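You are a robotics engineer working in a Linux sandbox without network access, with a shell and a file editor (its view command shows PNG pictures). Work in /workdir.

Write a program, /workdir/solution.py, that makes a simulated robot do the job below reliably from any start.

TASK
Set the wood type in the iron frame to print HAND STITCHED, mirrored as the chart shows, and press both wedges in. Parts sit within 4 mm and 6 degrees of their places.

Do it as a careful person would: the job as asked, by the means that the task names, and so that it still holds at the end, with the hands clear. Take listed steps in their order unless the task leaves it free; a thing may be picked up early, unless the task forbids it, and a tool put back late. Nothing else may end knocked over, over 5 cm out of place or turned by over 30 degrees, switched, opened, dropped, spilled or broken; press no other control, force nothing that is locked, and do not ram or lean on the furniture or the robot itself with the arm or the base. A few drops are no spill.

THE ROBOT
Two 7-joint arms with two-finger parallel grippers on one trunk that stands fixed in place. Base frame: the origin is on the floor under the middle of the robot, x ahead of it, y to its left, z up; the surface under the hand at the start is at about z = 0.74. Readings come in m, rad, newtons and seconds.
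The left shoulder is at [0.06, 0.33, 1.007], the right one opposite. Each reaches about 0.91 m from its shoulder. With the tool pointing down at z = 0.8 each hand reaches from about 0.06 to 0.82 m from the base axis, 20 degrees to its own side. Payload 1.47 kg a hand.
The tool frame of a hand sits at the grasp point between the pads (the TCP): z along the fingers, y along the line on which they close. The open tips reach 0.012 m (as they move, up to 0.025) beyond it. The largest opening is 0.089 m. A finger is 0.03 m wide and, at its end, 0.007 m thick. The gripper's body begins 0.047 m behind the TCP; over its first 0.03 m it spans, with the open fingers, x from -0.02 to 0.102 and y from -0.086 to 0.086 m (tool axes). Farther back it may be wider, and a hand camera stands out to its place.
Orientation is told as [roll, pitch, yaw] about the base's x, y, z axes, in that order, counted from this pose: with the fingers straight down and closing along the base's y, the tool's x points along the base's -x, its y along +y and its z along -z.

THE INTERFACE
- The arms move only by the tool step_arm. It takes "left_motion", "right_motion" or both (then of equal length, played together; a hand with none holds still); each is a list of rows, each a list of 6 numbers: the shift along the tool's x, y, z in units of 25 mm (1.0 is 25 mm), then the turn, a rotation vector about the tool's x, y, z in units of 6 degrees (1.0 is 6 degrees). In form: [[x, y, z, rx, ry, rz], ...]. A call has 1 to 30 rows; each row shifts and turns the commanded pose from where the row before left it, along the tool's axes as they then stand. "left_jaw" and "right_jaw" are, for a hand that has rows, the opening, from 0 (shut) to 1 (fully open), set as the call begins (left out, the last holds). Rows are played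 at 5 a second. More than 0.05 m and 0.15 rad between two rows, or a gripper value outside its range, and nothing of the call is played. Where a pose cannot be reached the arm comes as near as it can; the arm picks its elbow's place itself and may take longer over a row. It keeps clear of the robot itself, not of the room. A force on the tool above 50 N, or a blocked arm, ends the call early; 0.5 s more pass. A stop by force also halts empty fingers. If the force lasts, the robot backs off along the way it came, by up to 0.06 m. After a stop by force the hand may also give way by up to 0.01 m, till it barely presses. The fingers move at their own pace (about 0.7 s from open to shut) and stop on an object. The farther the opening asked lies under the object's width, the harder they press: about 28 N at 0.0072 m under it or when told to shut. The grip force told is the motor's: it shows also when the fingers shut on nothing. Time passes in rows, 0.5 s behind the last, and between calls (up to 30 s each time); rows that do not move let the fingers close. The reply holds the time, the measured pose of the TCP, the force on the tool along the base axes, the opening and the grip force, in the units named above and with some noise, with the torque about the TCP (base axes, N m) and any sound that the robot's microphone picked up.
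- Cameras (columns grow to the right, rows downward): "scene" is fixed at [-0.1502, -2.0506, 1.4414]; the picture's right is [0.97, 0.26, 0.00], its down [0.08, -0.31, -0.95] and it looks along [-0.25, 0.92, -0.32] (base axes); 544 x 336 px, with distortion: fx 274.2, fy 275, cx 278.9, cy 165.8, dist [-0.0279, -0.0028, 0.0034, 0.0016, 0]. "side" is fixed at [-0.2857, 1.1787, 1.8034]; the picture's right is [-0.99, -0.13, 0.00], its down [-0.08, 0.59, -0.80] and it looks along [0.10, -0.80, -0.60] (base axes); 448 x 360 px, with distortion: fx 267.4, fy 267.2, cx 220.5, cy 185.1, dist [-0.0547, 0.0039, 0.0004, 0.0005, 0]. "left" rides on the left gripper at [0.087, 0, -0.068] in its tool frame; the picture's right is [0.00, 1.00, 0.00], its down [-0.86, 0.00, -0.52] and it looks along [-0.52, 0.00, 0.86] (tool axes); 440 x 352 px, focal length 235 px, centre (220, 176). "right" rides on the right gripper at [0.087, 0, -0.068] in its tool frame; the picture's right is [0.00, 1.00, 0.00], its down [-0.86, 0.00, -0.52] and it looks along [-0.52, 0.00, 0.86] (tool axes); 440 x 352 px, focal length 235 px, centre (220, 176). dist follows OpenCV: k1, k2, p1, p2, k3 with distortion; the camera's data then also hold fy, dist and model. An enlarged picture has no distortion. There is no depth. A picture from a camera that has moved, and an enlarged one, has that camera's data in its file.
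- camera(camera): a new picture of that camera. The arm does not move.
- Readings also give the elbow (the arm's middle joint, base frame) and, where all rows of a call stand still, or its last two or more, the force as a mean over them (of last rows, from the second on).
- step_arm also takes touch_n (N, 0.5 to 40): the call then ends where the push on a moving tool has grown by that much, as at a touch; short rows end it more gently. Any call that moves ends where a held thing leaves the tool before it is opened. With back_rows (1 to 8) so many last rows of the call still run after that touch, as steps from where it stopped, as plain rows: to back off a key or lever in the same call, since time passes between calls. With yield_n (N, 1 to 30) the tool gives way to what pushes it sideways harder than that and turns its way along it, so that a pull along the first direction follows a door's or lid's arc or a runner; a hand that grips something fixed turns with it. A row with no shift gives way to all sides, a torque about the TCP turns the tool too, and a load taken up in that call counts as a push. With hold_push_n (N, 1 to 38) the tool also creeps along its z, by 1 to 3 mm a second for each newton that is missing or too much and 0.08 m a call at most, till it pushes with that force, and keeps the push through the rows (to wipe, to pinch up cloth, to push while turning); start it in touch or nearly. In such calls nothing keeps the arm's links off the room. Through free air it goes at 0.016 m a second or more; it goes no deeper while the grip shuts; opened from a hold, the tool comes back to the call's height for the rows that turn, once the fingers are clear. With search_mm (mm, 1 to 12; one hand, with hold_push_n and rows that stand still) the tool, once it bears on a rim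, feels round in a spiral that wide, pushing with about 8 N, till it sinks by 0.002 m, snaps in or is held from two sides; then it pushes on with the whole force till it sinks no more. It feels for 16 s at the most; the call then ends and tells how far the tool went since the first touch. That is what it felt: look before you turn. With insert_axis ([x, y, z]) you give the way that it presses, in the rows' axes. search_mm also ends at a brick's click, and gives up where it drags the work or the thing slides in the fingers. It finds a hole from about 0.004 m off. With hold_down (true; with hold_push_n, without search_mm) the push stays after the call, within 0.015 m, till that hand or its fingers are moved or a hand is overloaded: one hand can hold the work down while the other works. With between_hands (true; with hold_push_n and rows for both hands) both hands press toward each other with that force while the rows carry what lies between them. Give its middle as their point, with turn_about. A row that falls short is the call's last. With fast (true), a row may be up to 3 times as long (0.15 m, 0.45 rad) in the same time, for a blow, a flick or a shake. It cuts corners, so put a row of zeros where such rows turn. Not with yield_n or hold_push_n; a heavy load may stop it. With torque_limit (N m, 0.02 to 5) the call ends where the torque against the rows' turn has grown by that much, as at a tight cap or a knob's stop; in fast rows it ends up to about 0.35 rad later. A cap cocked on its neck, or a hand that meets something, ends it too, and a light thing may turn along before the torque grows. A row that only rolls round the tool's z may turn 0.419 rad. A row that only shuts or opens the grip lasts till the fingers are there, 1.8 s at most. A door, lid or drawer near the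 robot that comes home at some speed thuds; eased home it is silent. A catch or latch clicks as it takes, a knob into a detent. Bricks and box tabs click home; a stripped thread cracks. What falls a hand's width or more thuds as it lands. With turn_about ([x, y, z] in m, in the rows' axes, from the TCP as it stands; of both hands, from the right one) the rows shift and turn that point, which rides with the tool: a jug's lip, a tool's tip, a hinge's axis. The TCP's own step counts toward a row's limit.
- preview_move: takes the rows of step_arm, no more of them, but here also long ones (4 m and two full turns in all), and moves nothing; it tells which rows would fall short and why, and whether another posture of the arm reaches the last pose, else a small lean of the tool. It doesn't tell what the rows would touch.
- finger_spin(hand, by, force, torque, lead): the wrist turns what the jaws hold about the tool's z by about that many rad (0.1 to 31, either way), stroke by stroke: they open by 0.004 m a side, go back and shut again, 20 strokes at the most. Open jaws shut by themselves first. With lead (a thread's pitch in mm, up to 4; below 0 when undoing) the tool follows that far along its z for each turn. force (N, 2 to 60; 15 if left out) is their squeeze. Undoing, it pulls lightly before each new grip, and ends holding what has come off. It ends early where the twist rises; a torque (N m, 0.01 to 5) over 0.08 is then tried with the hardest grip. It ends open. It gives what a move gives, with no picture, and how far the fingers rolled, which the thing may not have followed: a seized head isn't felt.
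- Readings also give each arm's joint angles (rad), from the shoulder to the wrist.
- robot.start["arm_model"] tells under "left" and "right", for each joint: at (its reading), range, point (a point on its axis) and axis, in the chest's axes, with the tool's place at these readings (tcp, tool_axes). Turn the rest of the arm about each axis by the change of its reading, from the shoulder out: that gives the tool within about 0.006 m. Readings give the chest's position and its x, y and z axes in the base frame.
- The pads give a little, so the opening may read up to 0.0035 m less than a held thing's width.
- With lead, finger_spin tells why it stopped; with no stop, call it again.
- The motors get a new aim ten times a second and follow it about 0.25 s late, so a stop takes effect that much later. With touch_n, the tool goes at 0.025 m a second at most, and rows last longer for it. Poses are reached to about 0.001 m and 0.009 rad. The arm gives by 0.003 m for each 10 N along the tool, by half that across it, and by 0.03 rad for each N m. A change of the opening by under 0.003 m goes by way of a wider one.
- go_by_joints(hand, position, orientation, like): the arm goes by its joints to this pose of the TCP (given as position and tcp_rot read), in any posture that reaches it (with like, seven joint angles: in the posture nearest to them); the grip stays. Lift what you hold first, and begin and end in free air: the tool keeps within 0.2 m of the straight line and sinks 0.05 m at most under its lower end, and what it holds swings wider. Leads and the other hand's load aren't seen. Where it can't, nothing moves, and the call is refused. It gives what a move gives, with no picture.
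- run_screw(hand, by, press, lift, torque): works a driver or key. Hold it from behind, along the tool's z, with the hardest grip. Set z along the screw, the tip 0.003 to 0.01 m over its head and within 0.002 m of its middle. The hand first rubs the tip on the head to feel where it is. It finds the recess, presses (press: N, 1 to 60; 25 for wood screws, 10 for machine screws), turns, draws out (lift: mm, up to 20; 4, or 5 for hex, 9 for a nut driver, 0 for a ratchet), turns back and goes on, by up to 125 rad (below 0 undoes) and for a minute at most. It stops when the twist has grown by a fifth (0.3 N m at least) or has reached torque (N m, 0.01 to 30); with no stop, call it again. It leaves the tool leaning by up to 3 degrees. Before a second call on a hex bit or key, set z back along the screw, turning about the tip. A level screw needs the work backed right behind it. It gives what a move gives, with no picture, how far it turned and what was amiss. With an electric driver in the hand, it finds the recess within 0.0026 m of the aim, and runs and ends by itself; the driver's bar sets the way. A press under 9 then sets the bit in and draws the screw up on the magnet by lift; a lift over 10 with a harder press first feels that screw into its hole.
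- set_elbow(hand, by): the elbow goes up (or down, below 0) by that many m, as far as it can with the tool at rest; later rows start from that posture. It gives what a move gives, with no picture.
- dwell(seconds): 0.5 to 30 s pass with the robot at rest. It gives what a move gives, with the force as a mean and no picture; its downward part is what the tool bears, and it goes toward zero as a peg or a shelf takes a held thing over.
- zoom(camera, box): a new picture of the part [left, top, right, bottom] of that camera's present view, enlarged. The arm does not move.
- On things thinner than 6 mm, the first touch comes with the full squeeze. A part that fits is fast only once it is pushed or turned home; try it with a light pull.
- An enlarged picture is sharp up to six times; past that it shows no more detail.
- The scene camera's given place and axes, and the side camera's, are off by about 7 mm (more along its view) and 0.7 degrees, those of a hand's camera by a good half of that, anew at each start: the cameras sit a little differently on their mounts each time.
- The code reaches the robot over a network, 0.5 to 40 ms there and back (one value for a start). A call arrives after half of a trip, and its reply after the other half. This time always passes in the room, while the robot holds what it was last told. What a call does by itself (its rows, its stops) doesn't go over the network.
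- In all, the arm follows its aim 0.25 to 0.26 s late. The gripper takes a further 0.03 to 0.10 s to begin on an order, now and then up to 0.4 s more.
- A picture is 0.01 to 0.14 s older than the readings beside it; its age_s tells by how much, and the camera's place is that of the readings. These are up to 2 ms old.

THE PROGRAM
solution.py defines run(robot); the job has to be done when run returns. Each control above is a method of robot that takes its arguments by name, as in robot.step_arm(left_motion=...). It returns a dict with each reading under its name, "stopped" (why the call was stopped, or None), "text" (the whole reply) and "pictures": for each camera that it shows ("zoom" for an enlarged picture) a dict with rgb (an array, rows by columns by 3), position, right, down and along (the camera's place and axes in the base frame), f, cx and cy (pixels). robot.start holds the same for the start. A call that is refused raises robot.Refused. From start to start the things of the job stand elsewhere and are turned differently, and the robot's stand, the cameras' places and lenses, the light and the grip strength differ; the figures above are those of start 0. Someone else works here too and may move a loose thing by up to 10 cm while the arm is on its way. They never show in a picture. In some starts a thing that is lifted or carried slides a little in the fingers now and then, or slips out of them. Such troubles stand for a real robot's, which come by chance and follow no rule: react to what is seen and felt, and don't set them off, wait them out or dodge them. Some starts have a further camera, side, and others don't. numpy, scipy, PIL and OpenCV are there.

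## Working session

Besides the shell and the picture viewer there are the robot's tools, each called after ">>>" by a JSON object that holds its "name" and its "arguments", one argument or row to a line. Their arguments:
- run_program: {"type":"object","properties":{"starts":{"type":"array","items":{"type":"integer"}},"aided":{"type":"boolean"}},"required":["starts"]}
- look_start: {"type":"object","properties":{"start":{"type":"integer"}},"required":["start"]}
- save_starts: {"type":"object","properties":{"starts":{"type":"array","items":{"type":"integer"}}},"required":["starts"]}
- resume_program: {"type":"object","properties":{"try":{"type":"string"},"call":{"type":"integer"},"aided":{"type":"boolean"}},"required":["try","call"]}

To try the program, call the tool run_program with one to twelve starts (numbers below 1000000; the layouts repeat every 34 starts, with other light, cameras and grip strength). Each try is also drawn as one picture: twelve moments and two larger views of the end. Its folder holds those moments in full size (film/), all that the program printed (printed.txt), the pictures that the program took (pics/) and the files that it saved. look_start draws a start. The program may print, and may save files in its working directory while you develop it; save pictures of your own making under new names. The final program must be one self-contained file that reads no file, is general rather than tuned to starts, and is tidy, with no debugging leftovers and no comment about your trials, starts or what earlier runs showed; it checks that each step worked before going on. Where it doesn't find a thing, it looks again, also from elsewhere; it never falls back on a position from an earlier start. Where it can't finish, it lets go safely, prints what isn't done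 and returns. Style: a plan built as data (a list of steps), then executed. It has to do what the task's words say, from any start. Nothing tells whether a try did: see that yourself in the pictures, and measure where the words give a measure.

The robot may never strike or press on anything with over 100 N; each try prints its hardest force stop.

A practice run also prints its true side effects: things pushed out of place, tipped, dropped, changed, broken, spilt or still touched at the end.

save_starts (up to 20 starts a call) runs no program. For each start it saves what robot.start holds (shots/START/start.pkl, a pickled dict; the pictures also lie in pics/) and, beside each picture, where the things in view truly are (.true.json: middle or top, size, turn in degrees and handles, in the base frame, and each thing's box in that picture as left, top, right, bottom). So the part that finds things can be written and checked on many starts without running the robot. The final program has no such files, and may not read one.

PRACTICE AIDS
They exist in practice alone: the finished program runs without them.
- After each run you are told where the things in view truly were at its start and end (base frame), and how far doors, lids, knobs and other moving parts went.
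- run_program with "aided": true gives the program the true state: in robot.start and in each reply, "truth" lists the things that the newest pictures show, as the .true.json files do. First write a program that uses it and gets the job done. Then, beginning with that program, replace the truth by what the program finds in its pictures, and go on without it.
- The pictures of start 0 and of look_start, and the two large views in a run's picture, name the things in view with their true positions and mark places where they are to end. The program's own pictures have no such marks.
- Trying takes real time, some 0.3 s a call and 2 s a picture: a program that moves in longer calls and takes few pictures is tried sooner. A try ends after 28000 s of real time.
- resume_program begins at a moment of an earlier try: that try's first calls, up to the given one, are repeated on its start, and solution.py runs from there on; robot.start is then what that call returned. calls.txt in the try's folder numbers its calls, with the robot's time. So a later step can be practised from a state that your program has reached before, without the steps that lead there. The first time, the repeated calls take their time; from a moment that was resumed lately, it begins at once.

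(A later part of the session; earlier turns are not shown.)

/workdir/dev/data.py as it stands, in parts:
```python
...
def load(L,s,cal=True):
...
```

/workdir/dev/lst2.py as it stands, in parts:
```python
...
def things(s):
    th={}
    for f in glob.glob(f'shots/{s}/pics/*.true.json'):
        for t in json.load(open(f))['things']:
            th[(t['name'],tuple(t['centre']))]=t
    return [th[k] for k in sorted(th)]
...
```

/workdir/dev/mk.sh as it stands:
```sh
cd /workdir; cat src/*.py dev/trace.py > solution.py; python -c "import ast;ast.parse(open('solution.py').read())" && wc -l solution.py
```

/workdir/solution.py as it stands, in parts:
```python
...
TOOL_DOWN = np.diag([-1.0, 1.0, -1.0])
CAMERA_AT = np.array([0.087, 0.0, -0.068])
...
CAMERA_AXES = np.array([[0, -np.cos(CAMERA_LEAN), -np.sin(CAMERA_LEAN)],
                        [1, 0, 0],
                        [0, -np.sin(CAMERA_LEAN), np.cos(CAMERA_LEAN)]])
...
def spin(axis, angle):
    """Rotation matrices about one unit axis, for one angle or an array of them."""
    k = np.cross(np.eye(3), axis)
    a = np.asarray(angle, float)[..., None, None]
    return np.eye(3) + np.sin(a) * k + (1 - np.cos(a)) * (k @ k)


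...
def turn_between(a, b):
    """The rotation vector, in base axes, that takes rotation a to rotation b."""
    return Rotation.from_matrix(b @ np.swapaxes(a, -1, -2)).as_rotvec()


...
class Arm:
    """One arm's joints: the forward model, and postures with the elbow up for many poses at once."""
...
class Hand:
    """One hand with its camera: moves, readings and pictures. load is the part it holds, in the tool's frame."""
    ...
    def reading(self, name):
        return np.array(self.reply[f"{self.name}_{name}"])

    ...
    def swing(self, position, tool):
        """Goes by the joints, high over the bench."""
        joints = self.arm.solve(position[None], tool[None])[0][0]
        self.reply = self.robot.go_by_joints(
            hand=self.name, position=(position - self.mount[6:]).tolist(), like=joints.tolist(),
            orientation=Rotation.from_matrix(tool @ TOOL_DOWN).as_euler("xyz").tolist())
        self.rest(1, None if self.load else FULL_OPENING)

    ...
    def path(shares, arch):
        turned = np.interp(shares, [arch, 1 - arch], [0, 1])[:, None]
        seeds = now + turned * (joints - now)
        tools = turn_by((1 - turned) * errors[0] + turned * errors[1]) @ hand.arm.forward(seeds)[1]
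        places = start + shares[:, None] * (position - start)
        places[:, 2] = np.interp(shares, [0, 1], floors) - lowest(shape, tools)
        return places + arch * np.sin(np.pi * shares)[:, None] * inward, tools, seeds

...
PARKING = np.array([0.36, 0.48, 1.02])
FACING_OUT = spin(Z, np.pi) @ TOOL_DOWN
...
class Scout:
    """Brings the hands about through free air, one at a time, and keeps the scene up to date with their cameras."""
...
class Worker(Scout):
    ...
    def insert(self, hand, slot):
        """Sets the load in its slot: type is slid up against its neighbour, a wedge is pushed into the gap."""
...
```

View /workdir/v/a.png

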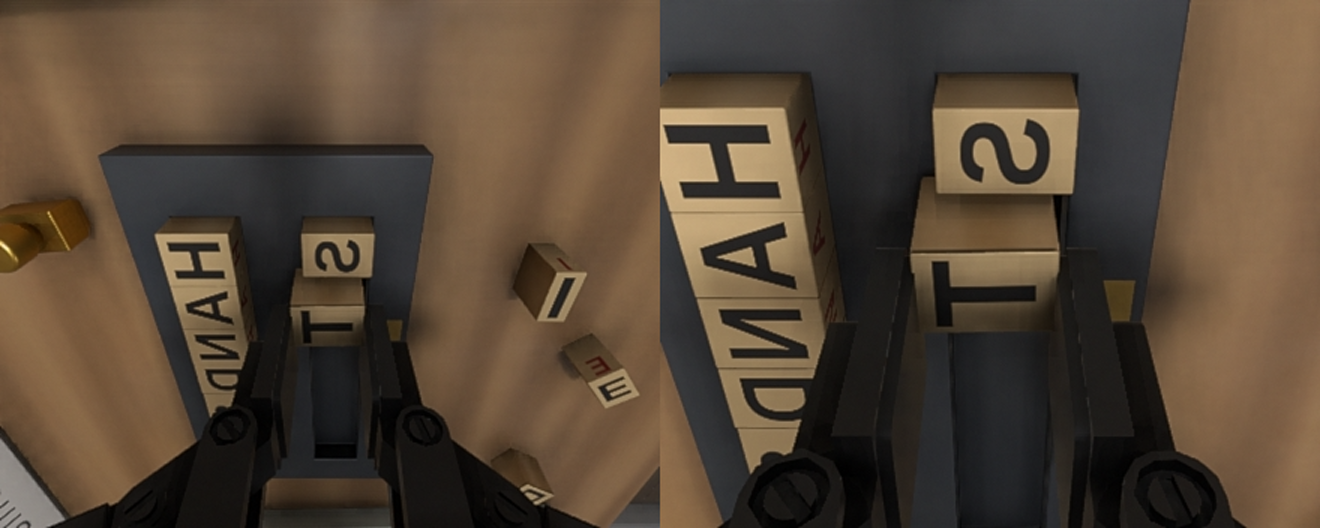

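```bash
cd /workdir; cat src/*.py > solution.py; cat >> solution.py <<'E'

import pickle
def run(robot):
    out=[]
    sc=Scout.__new__(Scout)
    hands=[]
    for name in ('left','right'):
        h=Hand.__new__(Hand); h.robot=robot; h.name=name; h.reply=robot.start; h.mount=np.zeros(9); h.load=None
        h.arm=Arm(robot.start if 'arm_model' in robot.start else ARM,name); hands.append(h)
    for h in hands: h.swing(PARKING*[1,h.arm.side,1],FACING_OUT)
    for h in hands:
        for x,y,z in ((.45,.3,.9),(.62,.05,.88),(.45,.0,.88),(.65,.35,.9)):
            for yaw in (180,90,0,-90):
                try: h.swing(np.array([x,y*h.arm.side,z]),spin(Z,np.radians(yaw))@TOOL_DOWN)
                except Exception as e: continue
                p=robot.camera(camera=h.name)['pictures'][h.name]
                out.append((h.name,h.pose,{k:p[k] for k in p if k!='rgb'},h.reading('joint angles')))
        h.swing(PARKING*[1,h.arm.side,1],FACING_OUT)
    pickle.dump(out,open('probe.pkl','wb'))
E
python - <<'E'
import pickle
a=pickle.load(open('/workdir/runs/022_start235/arm.pkl','rb'))
open('/workdir/solution.py','a').write('\nARM='+repr(a)+'\n')
E
cat > /tmp/t3.py <<'E'
import sys; sys.path.insert(0,'/workdir/dev')
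from dump import *
for s in range(12):
    r=pickle.load(open(f'shots/{s}/start.pkl','rb')); o=[]
    for n in ('left','right'):
        p=r['pictures'][n]; ax=np.array([p['right'],p['down'],p['along']]).T; tool=ax@CAMERA_AXES.T
        T=Rotation.from_euler('xyz',r[n+'_tcp_rot']).as_matrix()@TOOL_DOWN
        o+=[(np.array(p['position'])-r[n+'_position'])@T*1e3-CAMERA_AT*1e3,turn_between(T,tool)@T*1e3]
    print(s,*o)
E
python /tmp/t3.py
```

```text
0 [-1.3 -0.9  0.2] [ 0.42  0.08 -0.57] [-0.4  0.5 -0.2] [ 0.29 -0.14 -0.03]
1 [-1.9  0.2  0. ] [-0.76  0.08 -1.07] [-0.14  0.2  -0.27] [-0.19  0.88 -0.69]
2 [-1.   0.2  0.2] [-0.71 -0.   -1.71] [-0.4  0.3 -0. ] [-0.61  0.22 -1.68]
3 [-1.4  1.  -0.3] [-0.82  2.19  1.  ] [-0.1  0.2 -0.5] [-0.91  2.19  1.26]
4 [0.  1.2 0.1] [-1.91  0.58 -1.29] [-0.1 -0.5 -0. ] [-1.94  0.36 -1.17]
5 [ 0.9  0.  -0. ] [ 0.82  2.19 -1.6 ] [-0.7 -0.4  0.1] [ 0.82  1.92 -1.6 ]
6 [-1.7   0.37 -0.  ] [-0.07  1.11  2.02] [-0.04  0.4  -0.27] [-0.13  0.25  1.28]
7 [-0.2  1.3  0.3] [-0.43 -0.72  0.01] [ 0.1  -0.13 -0.1 ] [-0.68 -1.08  1.38]
8 [ 0.2 -0.6  0.2] [ 0.44  0.94 -2.54] [-0.7  -0.11 -0.2 ] [ 0.46  1.17 -2.01]
9 [-1.5 -1.1 -0.2] [-0.73  0.8  -2.21] [-0.5  0.3 -0.1] [-0.87  0.44 -1.9 ]
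10 [-1.2  0.6  0.1] [ 1.11 -0.09 -1.09] [-0.3  0.3  0. ] [ 0.81 -0.14 -1.12]
11 [-2.9 -0.6  2.2] [ 1.13  2.19 -0.38] [-0.2  0.4 -0.3] [ 1.34  1.83 -0.42]
```

>>> {"name": "resume_program", "arguments": {
  "try": "022_start235",
  "call": 1
}}

```text
start 235: the program ran to its end; ended at 145 s after 104 calls; force stops 0; side effects: none; picture: runs/025_start235/film.png
truly, at the start (base frame, m): iron type frame middle [0.589, 0.002, 0.748], turned -92.0 degrees; letter h block middle [0.477, 0.453, 0.752], turned 67.0 degrees; letter a block middle [0.491, 0.319, 0.768], turned -56.0 degrees; letter n block middle [0.439, -0.041, 0.752], turned 91.0 degrees; letter d block middle [0.449, 0.115, 0.752], turned -124.0 degrees; sprig block middle [0.512, -0.357, 0.768], turned 166.0 degrees; letter s block middle [0.728, -0.232, 0.752], turned -53.0 degrees; letter t block middle [0.587, -0.052, 0.769], turned -71.0 degrees; letter i block middle [0.476, -0.04, 0.752], turned -4.0 degrees; letter t block middle [0.47, -0.23, 0.768], turned 128.0 degrees; letter c block middle [0.646, 0.118, 0.752], turned 88.0 degrees; letter h block middle [0.614, 0.027, 0.769], turned -29.0 degrees; letter e block middle [0.435, 0.015, 0.752], turned 38.0 degrees; letter d block middle [0.407, 0.139, 0.752], turned -106.0 degrees; brass wedge middle [0.611, -0.233, 0.773], turned -131.0 degrees; brass wedge middle [0.675, -0.073, 0.757], turned 93.0 degrees
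truly, at the end (base frame, m): iron type frame middle [0.589, 0.002, 0.748], turned -92.0 degrees; letter h block middle [0.477, 0.453, 0.752], turned 67.0 degrees; letter a block middle [0.491, 0.319, 0.768], turned -56.0 degrees; letter n block middle [0.439, -0.041, 0.752], turned 91.0 degrees; letter d block middle [0.449, 0.115, 0.752], turned -124.0 degrees; sprig block middle [0.512, -0.357, 0.768], turned 166.0 degrees; letter s block middle [0.728, -0.232, 0.752], turned -53.0 degrees; letter t block middle [0.587, -0.052, 0.769], turned -71.0 degrees; letter i block middle [0.476, -0.04, 0.752], turned -4.0 degrees; letter t block middle [0.47, -0.23, 0.768], turned 128.0 degrees; letter c block middle [0.646, 0.118, 0.752], turned 88.0 degrees; letter h block middle [0.614, 0.027, 0.769], turned -29.0 degrees; letter e block middle [0.435, 0.015, 0.752], turned 38.0 degrees; letter d block middle [0.407, 0.139, 0.752], turned -106.0 degrees; brass wedge middle [0.611, -0.233, 0.773], turned -131.0 degrees; brass wedge middle [0.675, -0.073, 0.757], turned 93.0 degrees
```

```bash
cd /workdir; sh dev/mk.sh; cat > /tmp/t4.py <<'E'
import sys; sys.path.insert(0,'/workdir/dev')
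from dump import *
for n,(c,T),p,q in pickle.load(open(sorted(glob.glob('runs/*/probe.pkl'))[-1],'rb')):
    ax=np.array([p['right'],p['down'],p['along']]).T; tool=ax@CAMERA_AXES.T
    d=np.array(p['position'])-tool@CAMERA_AT-c
    print(n,np.round(c*1e3),'yaw%4.0f'%np.degrees(np.arctan2(-T[1,0],-T[0,0])),'base',d*1e3,turn_between(T,tool)*1e3,'tool',d@T*1e3,turn_between(T,tool)@T*1e3)
E
python /tmp/t4.py
```

```text
2420 solution.py
left [450. 300. 900.] yaw 180 base [ 1.11 -0.43 -0.16] [-1.97 -3.    0.34] tool [1.11 0.43 0.16] [-1.97  3.   -0.33]
left [450. 300. 900.] yaw  90 base [ 1.29 -0.18 -0.26] [-2.08 -1.2  -0.41] tool [ 0.18 -1.29  0.25] [1.2  2.08 0.42]
left [450. 299. 900.] yaw  -0 base [ 1.74 -0.19  0.02] [-2.4  -1.06  0.43] tool [-1.74 -0.19 -0.02] [ 2.4  -1.06 -0.43]
left [450. 300. 900.] yaw -90 base [ 1.34 -0.87  0.2 ] [-1.08 -1.99 -1.39] tool [-0.87  1.34 -0.19] [-2.   -1.08  1.38]
left [620.  50. 880.] yaw-180 base [ 0.84 -0.48 -0.26] [-1.99 -2.41 -1.11] tool [0.84 0.48 0.26] [-2.    2.41  1.11]
left [620.  50. 880.] yaw  90 base [ 1.24 -0.19 -0.19] [-1.69 -0.27 -0.91] tool [ 0.19 -1.24  0.19] [0.27 1.69 0.92]
left [620.  50. 880.] yaw   0 base [ 1.81 -0.49  0.26] [-2.18 -0.23 -0.18] tool [-1.81 -0.49 -0.27] [ 2.18 -0.22  0.18]
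left [620.  50. 880.] yaw -90 base [ 1.15 -0.72 -0.07] [-0.36 -0.84 -0.79] tool [-0.72  1.15  0.07] [-0.84 -0.36  0.79]
left [450.  -0. 880.] yaw 180 base [ 1.07 -0.28 -0.2 ] [-2.3  -1.91  0.34] tool [1.07 0.27 0.21] [-2.3   1.91 -0.36]
left [450.   0. 880.] yaw  90 base [ 1.38 -0.12 -0.39] [-3.26 -2.68 -1.61] tool [ 0.13 -1.38  0.38] [2.66 3.27 1.62]
left [450.   0. 880.] yaw  -0 base [ 1.73 -0.37 -0.1 ] [-2.82 -0.92 -0.17] tool [-1.73 -0.37  0.09] [ 2.82 -0.92  0.18]
left [450.  -0. 880.] yaw -90 base [ 1.35 -0.76 -0.12] [-0.95 -1.5   0.7 ] tool [-0.76  1.35  0.12] [-1.5  -0.94 -0.7 ]
left [650. 350. 900.] yaw 180 base [ 1.08 -0.51 -0.3 ] [-1.4  -3.17  0.27] tool [1.08 0.51 0.3 ] [-1.39  3.17 -0.27]
left [650. 350. 900.] yaw  90 base [ 1.51 -0.23 -0.27] [-1.97 -1.66 -1.04] tool [ 0.24 -1.51  0.27] [1.66 1.97 1.04]
left [650. 350. 900.] yaw  -0 base [ 1.85 -0.76 -0.  ] [-1.95 -0.25  0.81] tool [-1.85 -0.76  0.01] [ 1.95 -0.25 -0.82]
left [650. 350. 900.] yaw -90 base [ 1.55 -1.1   0.11] [-0.05 -0.91  0.43] tool [-1.09  1.55 -0.11] [-0.91 -0.05 -0.43]
right [ 450. -300.  900.] yaw 180 base [-0.22  0.35  0.08] [-2.  -3.3  1. ] tool [-0.22 -0.35 -0.08] [-2.   3.3 -1. ]
right [ 450. -300.  900.] yaw  90 base [ 0.08  0.82 -0.12] [-2.3  -0.85 -0.79] tool [-0.82 -0.08  0.12] [0.85 2.3  0.78]
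right [ 450. -300.  900.] yaw  -0 base [ 0.41  0.42 -0.09] [-1.1  -0.14  0.77] tool [-0.41  0.42  0.09] [ 1.1  -0.14 -0.77]
right [ 450. -300.  900.] yaw -90 base [-0.14  0.01  0.1 ] [-1.25 -1.6  -0.  ] tool [ 0.01 -0.14 -0.1 ] [-1.6  -1.25  0.  ]
right [620. -50. 880.] yaw-180 base [-0.41  0.54  0.2 ] [-1.56 -2.74 -0.78] tool [-0.41 -0.54 -0.2 ] [-1.57  2.73  0.78]
right [620. -50. 880.] yaw  90 base [0.07 0.71 0.2 ] [-1.67 -2.63  0.76] tool [-0.71 -0.08 -0.2 ] [ 2.62  1.68 -0.74]
right [620. -50. 880.] yaw  -0 base [0.06 0.41 0.45] [-1.39 -1.41 -0.34] tool [-0.06  0.41 -0.45] [ 1.39 -1.42  0.34]
right [620. -49. 880.] yaw -90 base [ 0.01 -0.2   0.13] [ 0.47 -1.43 -0.52] tool [-0.2   0.01 -0.13] [-1.43  0.47  0.53]
right [450.   0. 880.] yaw-180 base [-0.43  0.57 -0.02] [-3.2  -2.56 -0.69] tool [-0.42 -0.57  0.02] [-3.21  2.56  0.68]
right [450.  -0. 880.] yaw  90 base [ 0.04  0.69 -0.06] [-3.   -2.08 -0.58] tool [-0.69 -0.04  0.06] [2.06 3.01 0.57]
right [450.   0. 880.] yaw  -0 base [0.28 0.62 0.48] [-0.99 -0.78  0.71] tool [-0.28  0.62 -0.48] [ 0.99 -0.78 -0.7 ]
right [450.  -0. 880.] yaw -90 base [-0.01  0.17  0.21] [-0.97 -1.06  1.3 ] tool [ 0.17 -0.01 -0.21] [-1.06 -0.97 -1.3 ]
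right [ 650. -350.  900.] yaw-180 base [-0.33  0.51  0.04] [-2.13 -2.33  0.13] tool [-0.33 -0.51 -0.04] [-2.13  2.33 -0.14]
right [ 650. -350.  900.] yaw  90 base [ 0.03  0.96 -0.02] [-3.63 -2.52 -0.99] tool [-0.96 -0.03  0.02] [2.52 3.63 0.99]
right [ 650. -351.  900.] yaw   0 base [0.33 0.54 0.36] [-2.35  0.11  0.22] tool [-0.33  0.54 -0.36] [ 2.35  0.11 -0.22]
right [ 650. -351.  900.] yaw -90 base [-0.01 -0.08  0.31] [-1.2  -1.31 -0.32] tool [-0.08 -0.01 -0.31] [-1.3  -1.2   0.31]
```

>>> {"name": "save_starts", "arguments": {
  "starts": [205,207,213,221,226,227,228,211,215,225,229,230,232,233,234,235,236,246,254,238]
}}

```text
shots/205: start.pkl, pics/000_scene.true.json, pics/000_right.true.json, pics/000_left.true.json, pics/000_side.true.json
shots/207: start.pkl, pics/000_scene.true.json, pics/000_right.true.json, pics/000_left.true.json, pics/000_side.true.json
shots/213: start.pkl, pics/000_scene.true.json, pics/000_right.true.json, pics/000_left.true.json, pics/000_side.true.json
shots/221: start.pkl, pics/000_scene.true.json, pics/000_right.true.json, pics/000_left.true.json, pics/000_side.true.json
shots/226: start.pkl, pics/000_scene.true.json, pics/000_right.true.json, pics/000_left.true.json, pics/000_side.true.json
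shots/227: start.pkl, pics/000_scene.true.json, pics/000_right.true.json, pics/000_left.true.json, pics/000_side.true.json
shots/228: start.pkl, pics/000_scene.true.json, pics/000_right.true.json, pics/000_left.true.json, pics/000_side.true.json
shots/211: start.pkl, pics/000_scene.true.json, pics/000_right.true.json, pics/000_left.true.json, pics/000_side.true.json
shots/215: start.pkl, pics/000_scene.true.json, pics/000_right.true.json, pics/000_left.true.json, pics/000_side.true.json
shots/225: start.pkl, pics/000_scene.true.json, pics/000_right.true.json, pics/000_left.true.json, pics/000_side.true.json
shots/229: start.pkl, pics/000_scene.true.json, pics/000_right.true.json, pics/000_left.true.json, pics/000_side.true.json
shots/230: start.pkl, pics/000_scene.true.json, pics/000_right.true.json, pics/000_left.true.json, pics/000_side.true.json
shots/232: start.pkl, pics/000_scene.true.json, pics/000_right.true.json, pics/000_left.true.json, pics/000_side.true.json
shots/233: start.pkl, pics/000_scene.true.json, pics/000_right.true.json, pics/000_left.true.json, pics/000_side.true.json
shots/234: start.pkl, pics/000_scene.true.json, pics/000_right.true.json, pics/000_left.true.json, pics/000_side.true.json
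shots/235: start.pkl, pics/000_scene.true.json, pics/000_right.true.json, pics/000_left.true.json, pics/000_side.true.json
shots/236: start.pkl, pics/000_scene.true.json, pics/000_right.true.json, pics/000_left.true.json, pics/000_side.true.json
shots/246: start.pkl, pics/000_scene.true.json, pics/000_right.true.json, pics/000_left.true.json, pics/000_side.true.json
shots/254: start.pkl, pics/000_scene.true.json, pics/000_right.true.json, pics/000_left.true.json, pics/000_side.true.json
shots/238: start.pkl, pics/000_scene.true.json, pics/000_right.true.json, pics/000_left.true.json, pics/000_side.true.json
```

```bash
cd /workdir; cat > /tmp/t5.py <<'E'
import sys,json; sys.path.insert(0,'/workdir/dev')
from dump import *
rows=[]
for d in sorted(glob.glob('runs/02[012]_*')):
    s=int(d.split('start')[1])
    if not os.path.exists(f'shots/{s}/start.pkl'): continue
    r=pickle.load(open(f'shots/{s}/start.pkl','rb')); ds=[];ws=[]
    for n in ('left','right'):
        p=r['pictures'][n]; ax=np.array([p['right'],p['down'],p['along']]).T; tool=ax@CAMERA_AXES.T
        T=Rotation.from_euler('xyz',r[n+'_tcp_rot']).as_matrix()@TOOL_DOWN
        ds.append((np.array(p['position'])-tool@CAMERA_AT-r[n+'_position'])*1e3); ws.append(turn_between(T,tool)*1e3)
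    Dd=pickle.load(open(d+'/d01_stock.pkl','rb'))
    m=[h['mount'][6:]*1e3 for h in Dd['hands']]
    T=[x['centre'] for x in things(s%34) if 'block' in x['name']]
    e=[]
    for p in Dd['parts']:
        if p['cls']=='Block':
            k=np.array(T)-p['position']; k=k[np.linalg.norm(k,axis=1).argmin()]
            if np.linalg.norm(k)<.004: e.append(-k*1e3)
    e=np.mean(e,0)
    rows.append(np.r_[ds[0]-ds[1],m[0]-m[1],(ds[0]+ds[1])/2,e])
    print(s,'dL-dR',ds[0]-ds[1],'mL-mR',m[0]-m[1],'dmean',(ds[0]+ds[1])/2,'err',e,'w',ws[0].round(1),ws[1].round(1))
R=np.array(rows)
for k in range(3): print('xyz'[k],'diff fit',np.polyfit(R[:,k],R[:,3+k],1),'r %.2f'%np.corrcoef(R[:,k],R[:,3+k])[0,1],' mean fit',np.polyfit(R[:,6+k],R[:,9+k],1),'r %.2f'%np.corrcoef(R[:,6+k],R[:,9+k])[0,1])
E
python /tmp/t5.py
```

```text
205 dL-dR [ 1.31 -0.03 -0.21] mL-mR [-1.13  0.1  -0.74] dmean [ 0.77  0.24 -0.01] err [0.36 0.4  0.2 ] w [-0.   1.2  0.3] [ 1.1  1.3 -0.7]
207 dL-dR [-0.71 -1.56 -0.4 ] mL-mR [0.59 1.51 0.72] dmean [ 0.56 -0.57 -0.12] err [-0.05 -0.31  0.3 ] w [0.6 1.4 0.2] [ 0.3  1.3 -0.1]
213 dL-dR [ 1.25 -0.77 -0.16] mL-mR [-0.87  0.67  0.84] dmean [ 0.78 -0.05 -0.11] err [0.66 0.23 0.21] w [ 0.1 -0.1  0.7] [ 0.2 -0.8  0.2]
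221 dL-dR [-1.05 -0.45 -0.14] mL-mR [0.78 0.83 0.22] dmean [ 0.48 -0.38 -0.2 ] err [-0.17 -0.11  0.48] w [0.9 2.1 0.5] [0.3 1.4 0.4]
226 dL-dR [ 0.38 -1.37 -0.5 ] mL-mR [-0.36  1.2   0.22] dmean [ 0.74 -0.15  0.2 ] err [0.38 0.04 0.39] w [ 0.9 -0.5  0.2] [ 0.5  0.7 -0.9]
227 dL-dR [-0.08  1.3  -0.58] mL-mR [-0.29 -1.26  1.12] dmean [ 0.16  0.51 -0.08] err [0.13 0.82 0.41] w [ 1.9 -0.3  0.4] [ 2.4 -0.1 -0.1]
228 dL-dR [ 0.84  0.47 -0.14] mL-mR [-0.73 -0.84 -0.86] dmean [ 0.23  0.17 -0.09] err [0.09 0.32 0.17] w [-1.   0.7  0.8] [-1.4  1.3  0.4]
211 dL-dR [-1.55  0.06  0.1 ] mL-mR [ 1.86 -0.35 -0.59] dmean [-0.06 -0.1   0.2 ] err [-0.42  0.11  0.33] w [0.5 0.6 1.2] [0.4 0.3 0.5]
215 dL-dR [-0.78 -1.38 -0.27] mL-mR [0.54 1.35 0.76] dmean [ 0.32 -0.34 -0.07] err [-0.14 -0.55  0.25] w [0.4 2.4 0.4] [0.2 2.8 0.4]
225 dL-dR [ 0.74  0.85 -0.07] mL-mR [-1.11 -0.61  0.28] dmean [ 0.5   0.41 -0.32] err [-0.11  0.65  0.29] w [0.7 1.8 1.1] [-0.3  3.   0.1]
229 dL-dR [ 0.01 -0.88 -0.1 ] mL-mR [-0.78  1.01 -0.17] dmean [ 0.84 -0.15 -0.02] err [ 0.43 -0.    0.06] w [-0.2  0.8 -0.9] [-0.2  0.9 -1.1]
230 dL-dR [ 1.17  1.31 -0.02] mL-mR [-0.89 -1.28 -0.18] dmean [0.33 0.67 0.  ] err [0.07 0.88 0.31] w [1.  1.3 0.7] [0.6 0.9 0.8]
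232 dL-dR [ 1.41  0.9  -0.01] mL-mR [-1.48 -1.13 -0.09] dmean [0.57 0.73 0.05] err [-0.11  0.91  0.24] w [0.6 1.8 1.6] [0.5 2.6 0.5]
233 dL-dR [1.4  0.65 0.18] mL-mR [-1.06 -0.17  0.2 ] dmean [ 0.6   0.47 -0.11] err [0.39 0.27 0.28] w [-0.1  1.4  1.1] [-0.1  2.   0.5]
234 dL-dR [-1.38 -0.7  -0.26] mL-mR [1.39 0.9  0.82] dmean [-0.01 -0.41 -0.18] err [-0.25 -0.21  0.14] w [0.5 1.3 1.2] [0.4 1.7 1.2]
235 dL-dR [ 1.64 -1.01 -0.  ] mL-mR [-1.54  0.83  0.87] dmean [0.86 0.03 0.08] err [ 0.76 -0.28  0.2 ] w [-1.9  0.2  0.7] [-2.4 -0.1 -0. ]
236 dL-dR [-0.23 -1.47  0.06] mL-mR [ 0.35  0.96 -0.16] dmean [ 0.41 -0.41 -0.14] err [ 0.31 -0.11  0.42] w [-0.   0.1  0.6] [-0.1 -0.4  0.3]
238 dL-dR [ 1.29  0.62 -0.31] mL-mR [-1.09 -0.45  0.04] dmean [ 0.5   0.22 -0.01] err [0.29 0.44 0.3 ] w [0.3 0.8 0.1] [-0.1  0.7  0.2]
246 dL-dR [-0.49 -0.91 -0.4 ] mL-mR [ 0.5   0.99 -0.11] dmean [ 0.48 -0.43 -0.09] err [ 0.1  -0.49  0.38] w [-0.9  0.9 -0.3] [-0.8  1.  -0.2]
254 dL-dR [-0.88  0.95 -0.17] mL-mR [ 0.8  -1.04  0.23] dmean [-0.04  0.06 -0.12] err [-0.54  0.4   0.39] w [0.5 1.2 1.2] [0.4 1.5 0.6]
x diff fit [-0.91 -0.03] r -0.96  mean fit [ 0.96 -0.33] r 0.81
y diff fit [-0.94  0.  ] r -0.97  mean fit [1.01 0.14] r 0.90
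z diff fit [-1.07 -0.01] r -0.39  mean fit [-0.05  0.28] r -0.06
```

```bash
cd /workdir; cat >> /tmp/t5.py <<'E'
W=[]
for d in sorted(glob.glob('runs/02[012]_*')):
    s=int(d.split('start')[1])
    if not os.path.exists(f'shots/{s}/start.pkl'): continue
    r=pickle.load(open(f'shots/{s}/start.pkl','rb')); ws=[]
    for n in ('left','right'):
        p=r['pictures'][n]; ax=np.array([p['right'],p['down'],p['along']]).T; tool=ax@CAMERA_AXES.T
        T=Rotation.from_euler('xyz',r[n+'_tcp_rot']).as_matrix()@TOOL_DOWN
        ws.append(turn_between(T,tool)*1e3)
    W.append(np.mean(ws,0))
W=np.array(W); res=R[:,9:12]-R[:,6:9]
print('res x on wy',np.polyfit(W[:,1],res[:,0],1),np.corrcoef(W[:,1],res[:,0])[0,1],'res y on wx',np.polyfit(W[:,0],res[:,1],1),np.corrcoef(W[:,0],res[:,1])[0,1],res.std(0),W.mean(0),W.std(0))
print(r['left_tcp_rot'],r['left_position'],r['pictures']['left']['position'],r['pictures']['left']['right'],r['pictures']['left']['along'],r['chest position'],r['chest axes'])
C=np.array([np.r_[Rotation.from_matrix(np.array(pickle.load(open(f'shots/{int(d.split("start")[1])}/start.pkl','rb'))['chest axes']).T).as_rotvec()*1e3] for d in sorted(glob.glob('runs/02[012]_*')) if os.path.exists(f'shots/{int(d.split("start")[1])}/start.pkl')])
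print(C.std(0),[np.corrcoef(C[:,k],W[:,k])[0,1] for k in range(3)])
E
python /tmp/t5.py | tail -3; grep -n "mount\|told" src/*.py dev/*.py | grep -v "^src/c_frame" | cut -c1-170
```

```text
res x on wy [-0.16 -0.17] -0.721806339191784 res y on wx [0.13 0.12] 0.613385527593996 [0.19 0.18 0.16] [0.17 1.03 0.36] [0.83 0.85 0.53]
[0.0, 0.0, 0.0] [0.3788, 0.099, 1.0787] [0.29 0.1  1.15] [-0.  1.  0.] [ 0.52  0.   -0.86] [0.0, -0.0, 1.0069] [[1.0, 0.0004, 0.0], [-0.0004, 1.0, 0.0], [0.0, 0.0, 1.0]]
[0.   0.   0.12] [np.float64(nan), np.float64(nan), np.float64(0.18814699546801822)]
src/b_view.py:34:    mount holds that camera's errors and is shared by all its views: its shift, its turn, and the arm's offset.
src/b_view.py:38:    def __init__(self, picture, mount, opening, wood=None):
src/b_view.py:44:        self.told = np.array(picture["position"]), Rotation.from_matrix(axes).as_matrix()
src/b_view.py:45:        self.mount = mount
src/b_view.py:56:    def aim(self, mount):
src/b_view.py:57:        position, axes = self.told
src/b_view.py:58:        self.position = position + axes @ mount[:3] + mount[6:]
src/b_view.py:59:        self.axes = axes @ turn_by(mount[3:6])
src/b_view.py:62:        """Takes over the mount's present values and marks where the fingers cover the picture."""
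src/b_view.py:63:        position, axes = self.told
src/b_view.py:64:        self.aim(self.mount)
src/b_view.py:66:        tcp = position - tool @ CAMERA_AT + self.mount[6:]
src/f_hand.py:67:        self.mount = np.zeros(9)
src/f_hand.py:78:        return (self.reading("position") + self.mount[6:],
src/f_hand.py:159:            hand=self.name, position=(position - self.mount[6:]).tolist(), like=joints.tolist(),
src/f_hand.py:169:            pixel = View(whole, self.mount, self.opening, self.wood).project(point)
src/f_hand.py:174:        return View(stitch(whole, tiles, zoom), self.mount, gap, self.wood)
src/h_bench.py:117:        mounts = [hand.mount for hand in self.hands]
src/h_bench.py:118:        frame, _ = fit_frame(guess, views, np.array([12, 12, 8, 5, 3, 2]) * MM, mounts=mounts)
src/h_bench.py:120:        frame, share = fit_frame(frame, views, np.array([2, 1.2, 1.2]) * MM, mounts=mounts)
src/h_bench.py:123:            for mount in mounts:
src/h_bench.py:124:                mount[:] = 0
dev/data.py:17:    mounts={'left':np.zeros(9),'right':np.zeros(9)}
dev/data.py:18:    if cal and os.path.exists(f+'.cal'): mounts=pickle.load(open(f+'.cal','rb'))[0]
dev/data.py:21:        v=L['View'](p,mounts[h],0.0889); v.kind=k; v.hand=h; out.append(v)
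dev/data.py:22:    return out,mounts
dev/dump.py:15:        w=View.__new__(View); w.rgb=cv2.imdecode(v['png'],1); w.f=v['f']; w.centre=v['centre']; w.size=np.array(w.rgb.shape[1::-1]); w.told=v['told']; w.mo
dev/dump.py:20:        h.mount[:]=d['mount']; h.wood=d['wood']; h.load=unbox(d['load']); h.grip=d['grip'] and Grip(*d['grip']); h.reply=dict(r.start)
dev/dump.py:21:        h.reply[h.name+'_position']=d['pose'][0]-h.mount[6:]; h.reply[h.name+'_tcp_rot']=Rotation.from_matrix(d['pose'][1]@TOOL_DOWN).as_euler('xyz'); h.re
dev/held.py:4:    w=View.__new__(View); w.rgb=cv2.imdecode(v['png'],1); w.f=v['f']; w.centre=v['centre']; w.size=np.array(w.rgb.shape[1::-1]); w.told=v['told']; w.mount=v
dev/mkscene.py:5:    vs,mounts=load(L,s); t=time.time()
dev/p1.py:31:    F,share=fit_frame(F,views,np.array([12,12,8,5,3,2,1.2,1.2])*MM,[h.mount for h in H.values()])
dev/p1.py:32:    P(F.values,share,[h.mount*1e3 for h in H.values()])
dev/p2.py:10:    h=Hand(robot,'left'); h.mount[:]=np.array([-3.92,-0.85,-4.19,-5.34,-7.68,2.44,-0.24,-0.73,0.77])*MM
dev/p3.py:9:    h=Hand(robot,'left'); h.mount[:]=np.array([-3.92,-0.85,-4.19,-5.34,-7.68,2.44,-0.24,-0.73,0.77])*MM
dev/t_cal.py:6:    vs,mounts=load(L,s,False); t=time.time()
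dev/t_cal.py:11:    f2,share=fit_frame(fr,use,np.array([12,12,8,5,3,2,1.2,1.2])*MM,list(mounts.values()))
dev/t_cal.py:12:    print(s,'%.1f %.1f'%(t1-t,time.time()-t1),(fr.position-T['centre'])[:2]*1e3,(f2.position-T['centre'])[:2]*1e3,'%.2f %.2f'%(np.degrees(wrap(f2.values[2
dev/t_cal.py:13:    pickle.dump((mounts,f2.values),open(f'data/{s}.pkl.cal','wb'))
dev/t_find.py:6:    vs,mounts=load(L,s); t=time.time(); DEBUG.clear()
dev/t_held.py:7:    p,R=d['tool']; ax=R@CAMERA_AXES; told=p+R@CAMERA_AT
dev/t_held.py:8:    mount=np.r_[ax.T@(d['position']-told),Rotation.from_matrix(ax.T@d['axes']).as_rotvec(),0,0,0]
dev/t_held.py:9:    v=View(dict(rgb=d['rgb'],f=d['f'],cx=d['centre'][0]+.5,cy=d['centre'][1]+.5,position=told,right=ax[:,0],down=ax[:,1],along=ax[:,2]),mount,d['opening']
dev/t_held.py:14:    out='L' if mount[2]<0 else 'R','%-16s %.2f'%(os.path.basename(f)[:-4],t),R.T@(part.position-p0)*1e3,'pitch %.1f'%np.degrees(turn_between(Ro,part.axes
dev/t_lab2.py:4:    job,sc,views=undump(f); old=[h.mount.copy() for h in job.hands]; f0=sc.frame
dev/t_lab2.py:6:        v.mount=job.hands[int(np.abs(v.mount-old[0]).max()>1e-9)].mount
dev/t_lab2.py:7:    for h in job.hands: h.mount[:]=0
dev/t_lab2.py:11:    print(s,['%.2f'%label_shown(w,vs) for w in sc.frame.both_ways()],sc.frame.values*[1e3,1e3,57.3],[t['yaw']%360 for t in things(s%34) if 'frame' in t['
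dev/t_wedge.py:6:    vs,mounts=load(L,s); DEBUG.clear()
dev/trace.py:27:    vs = [dict(png=cv2.imencode('.jpg', v.rgb, [1, 97])[1], f=v.f, centre=v.centre, told=v.told, mount=v.mount.copy(), opening=v.opening, wood=v.wood) for
dev/trace.py:30:                     hands=[dict(pose=h.pose, load=_box(h.load), grip=h.grip and tuple(h.grip), mount=h.mount, wood=h.wood, joints=h.reading('joint angles
dev/trace.py:49:    if radius == EVERYWHERE: P('mounts', *[h.mount * 1e3 for h in self.hands], 'frame', self.scene.frame.values * [1e3, 1e3, 57.3], 'chart', self.scene.ch
dev/trace.py:77:def _vd(v): return dict(png=cv2.imencode('.jpg', v.rgb, [1, 98])[1], f=v.f, centre=v.centre, told=v.told, mount=v.mount.copy(), opening=v.opening, wood=v.
numpy/lib/_function_base_impl.py:3065: RuntimeWarning: invalid value encountered in divide
  c /= stddev[:, None]
numpy/lib/_function_base_impl.py:3066: RuntimeWarning: invalid value encountered in divide
  c /= stddev[None, :]
```

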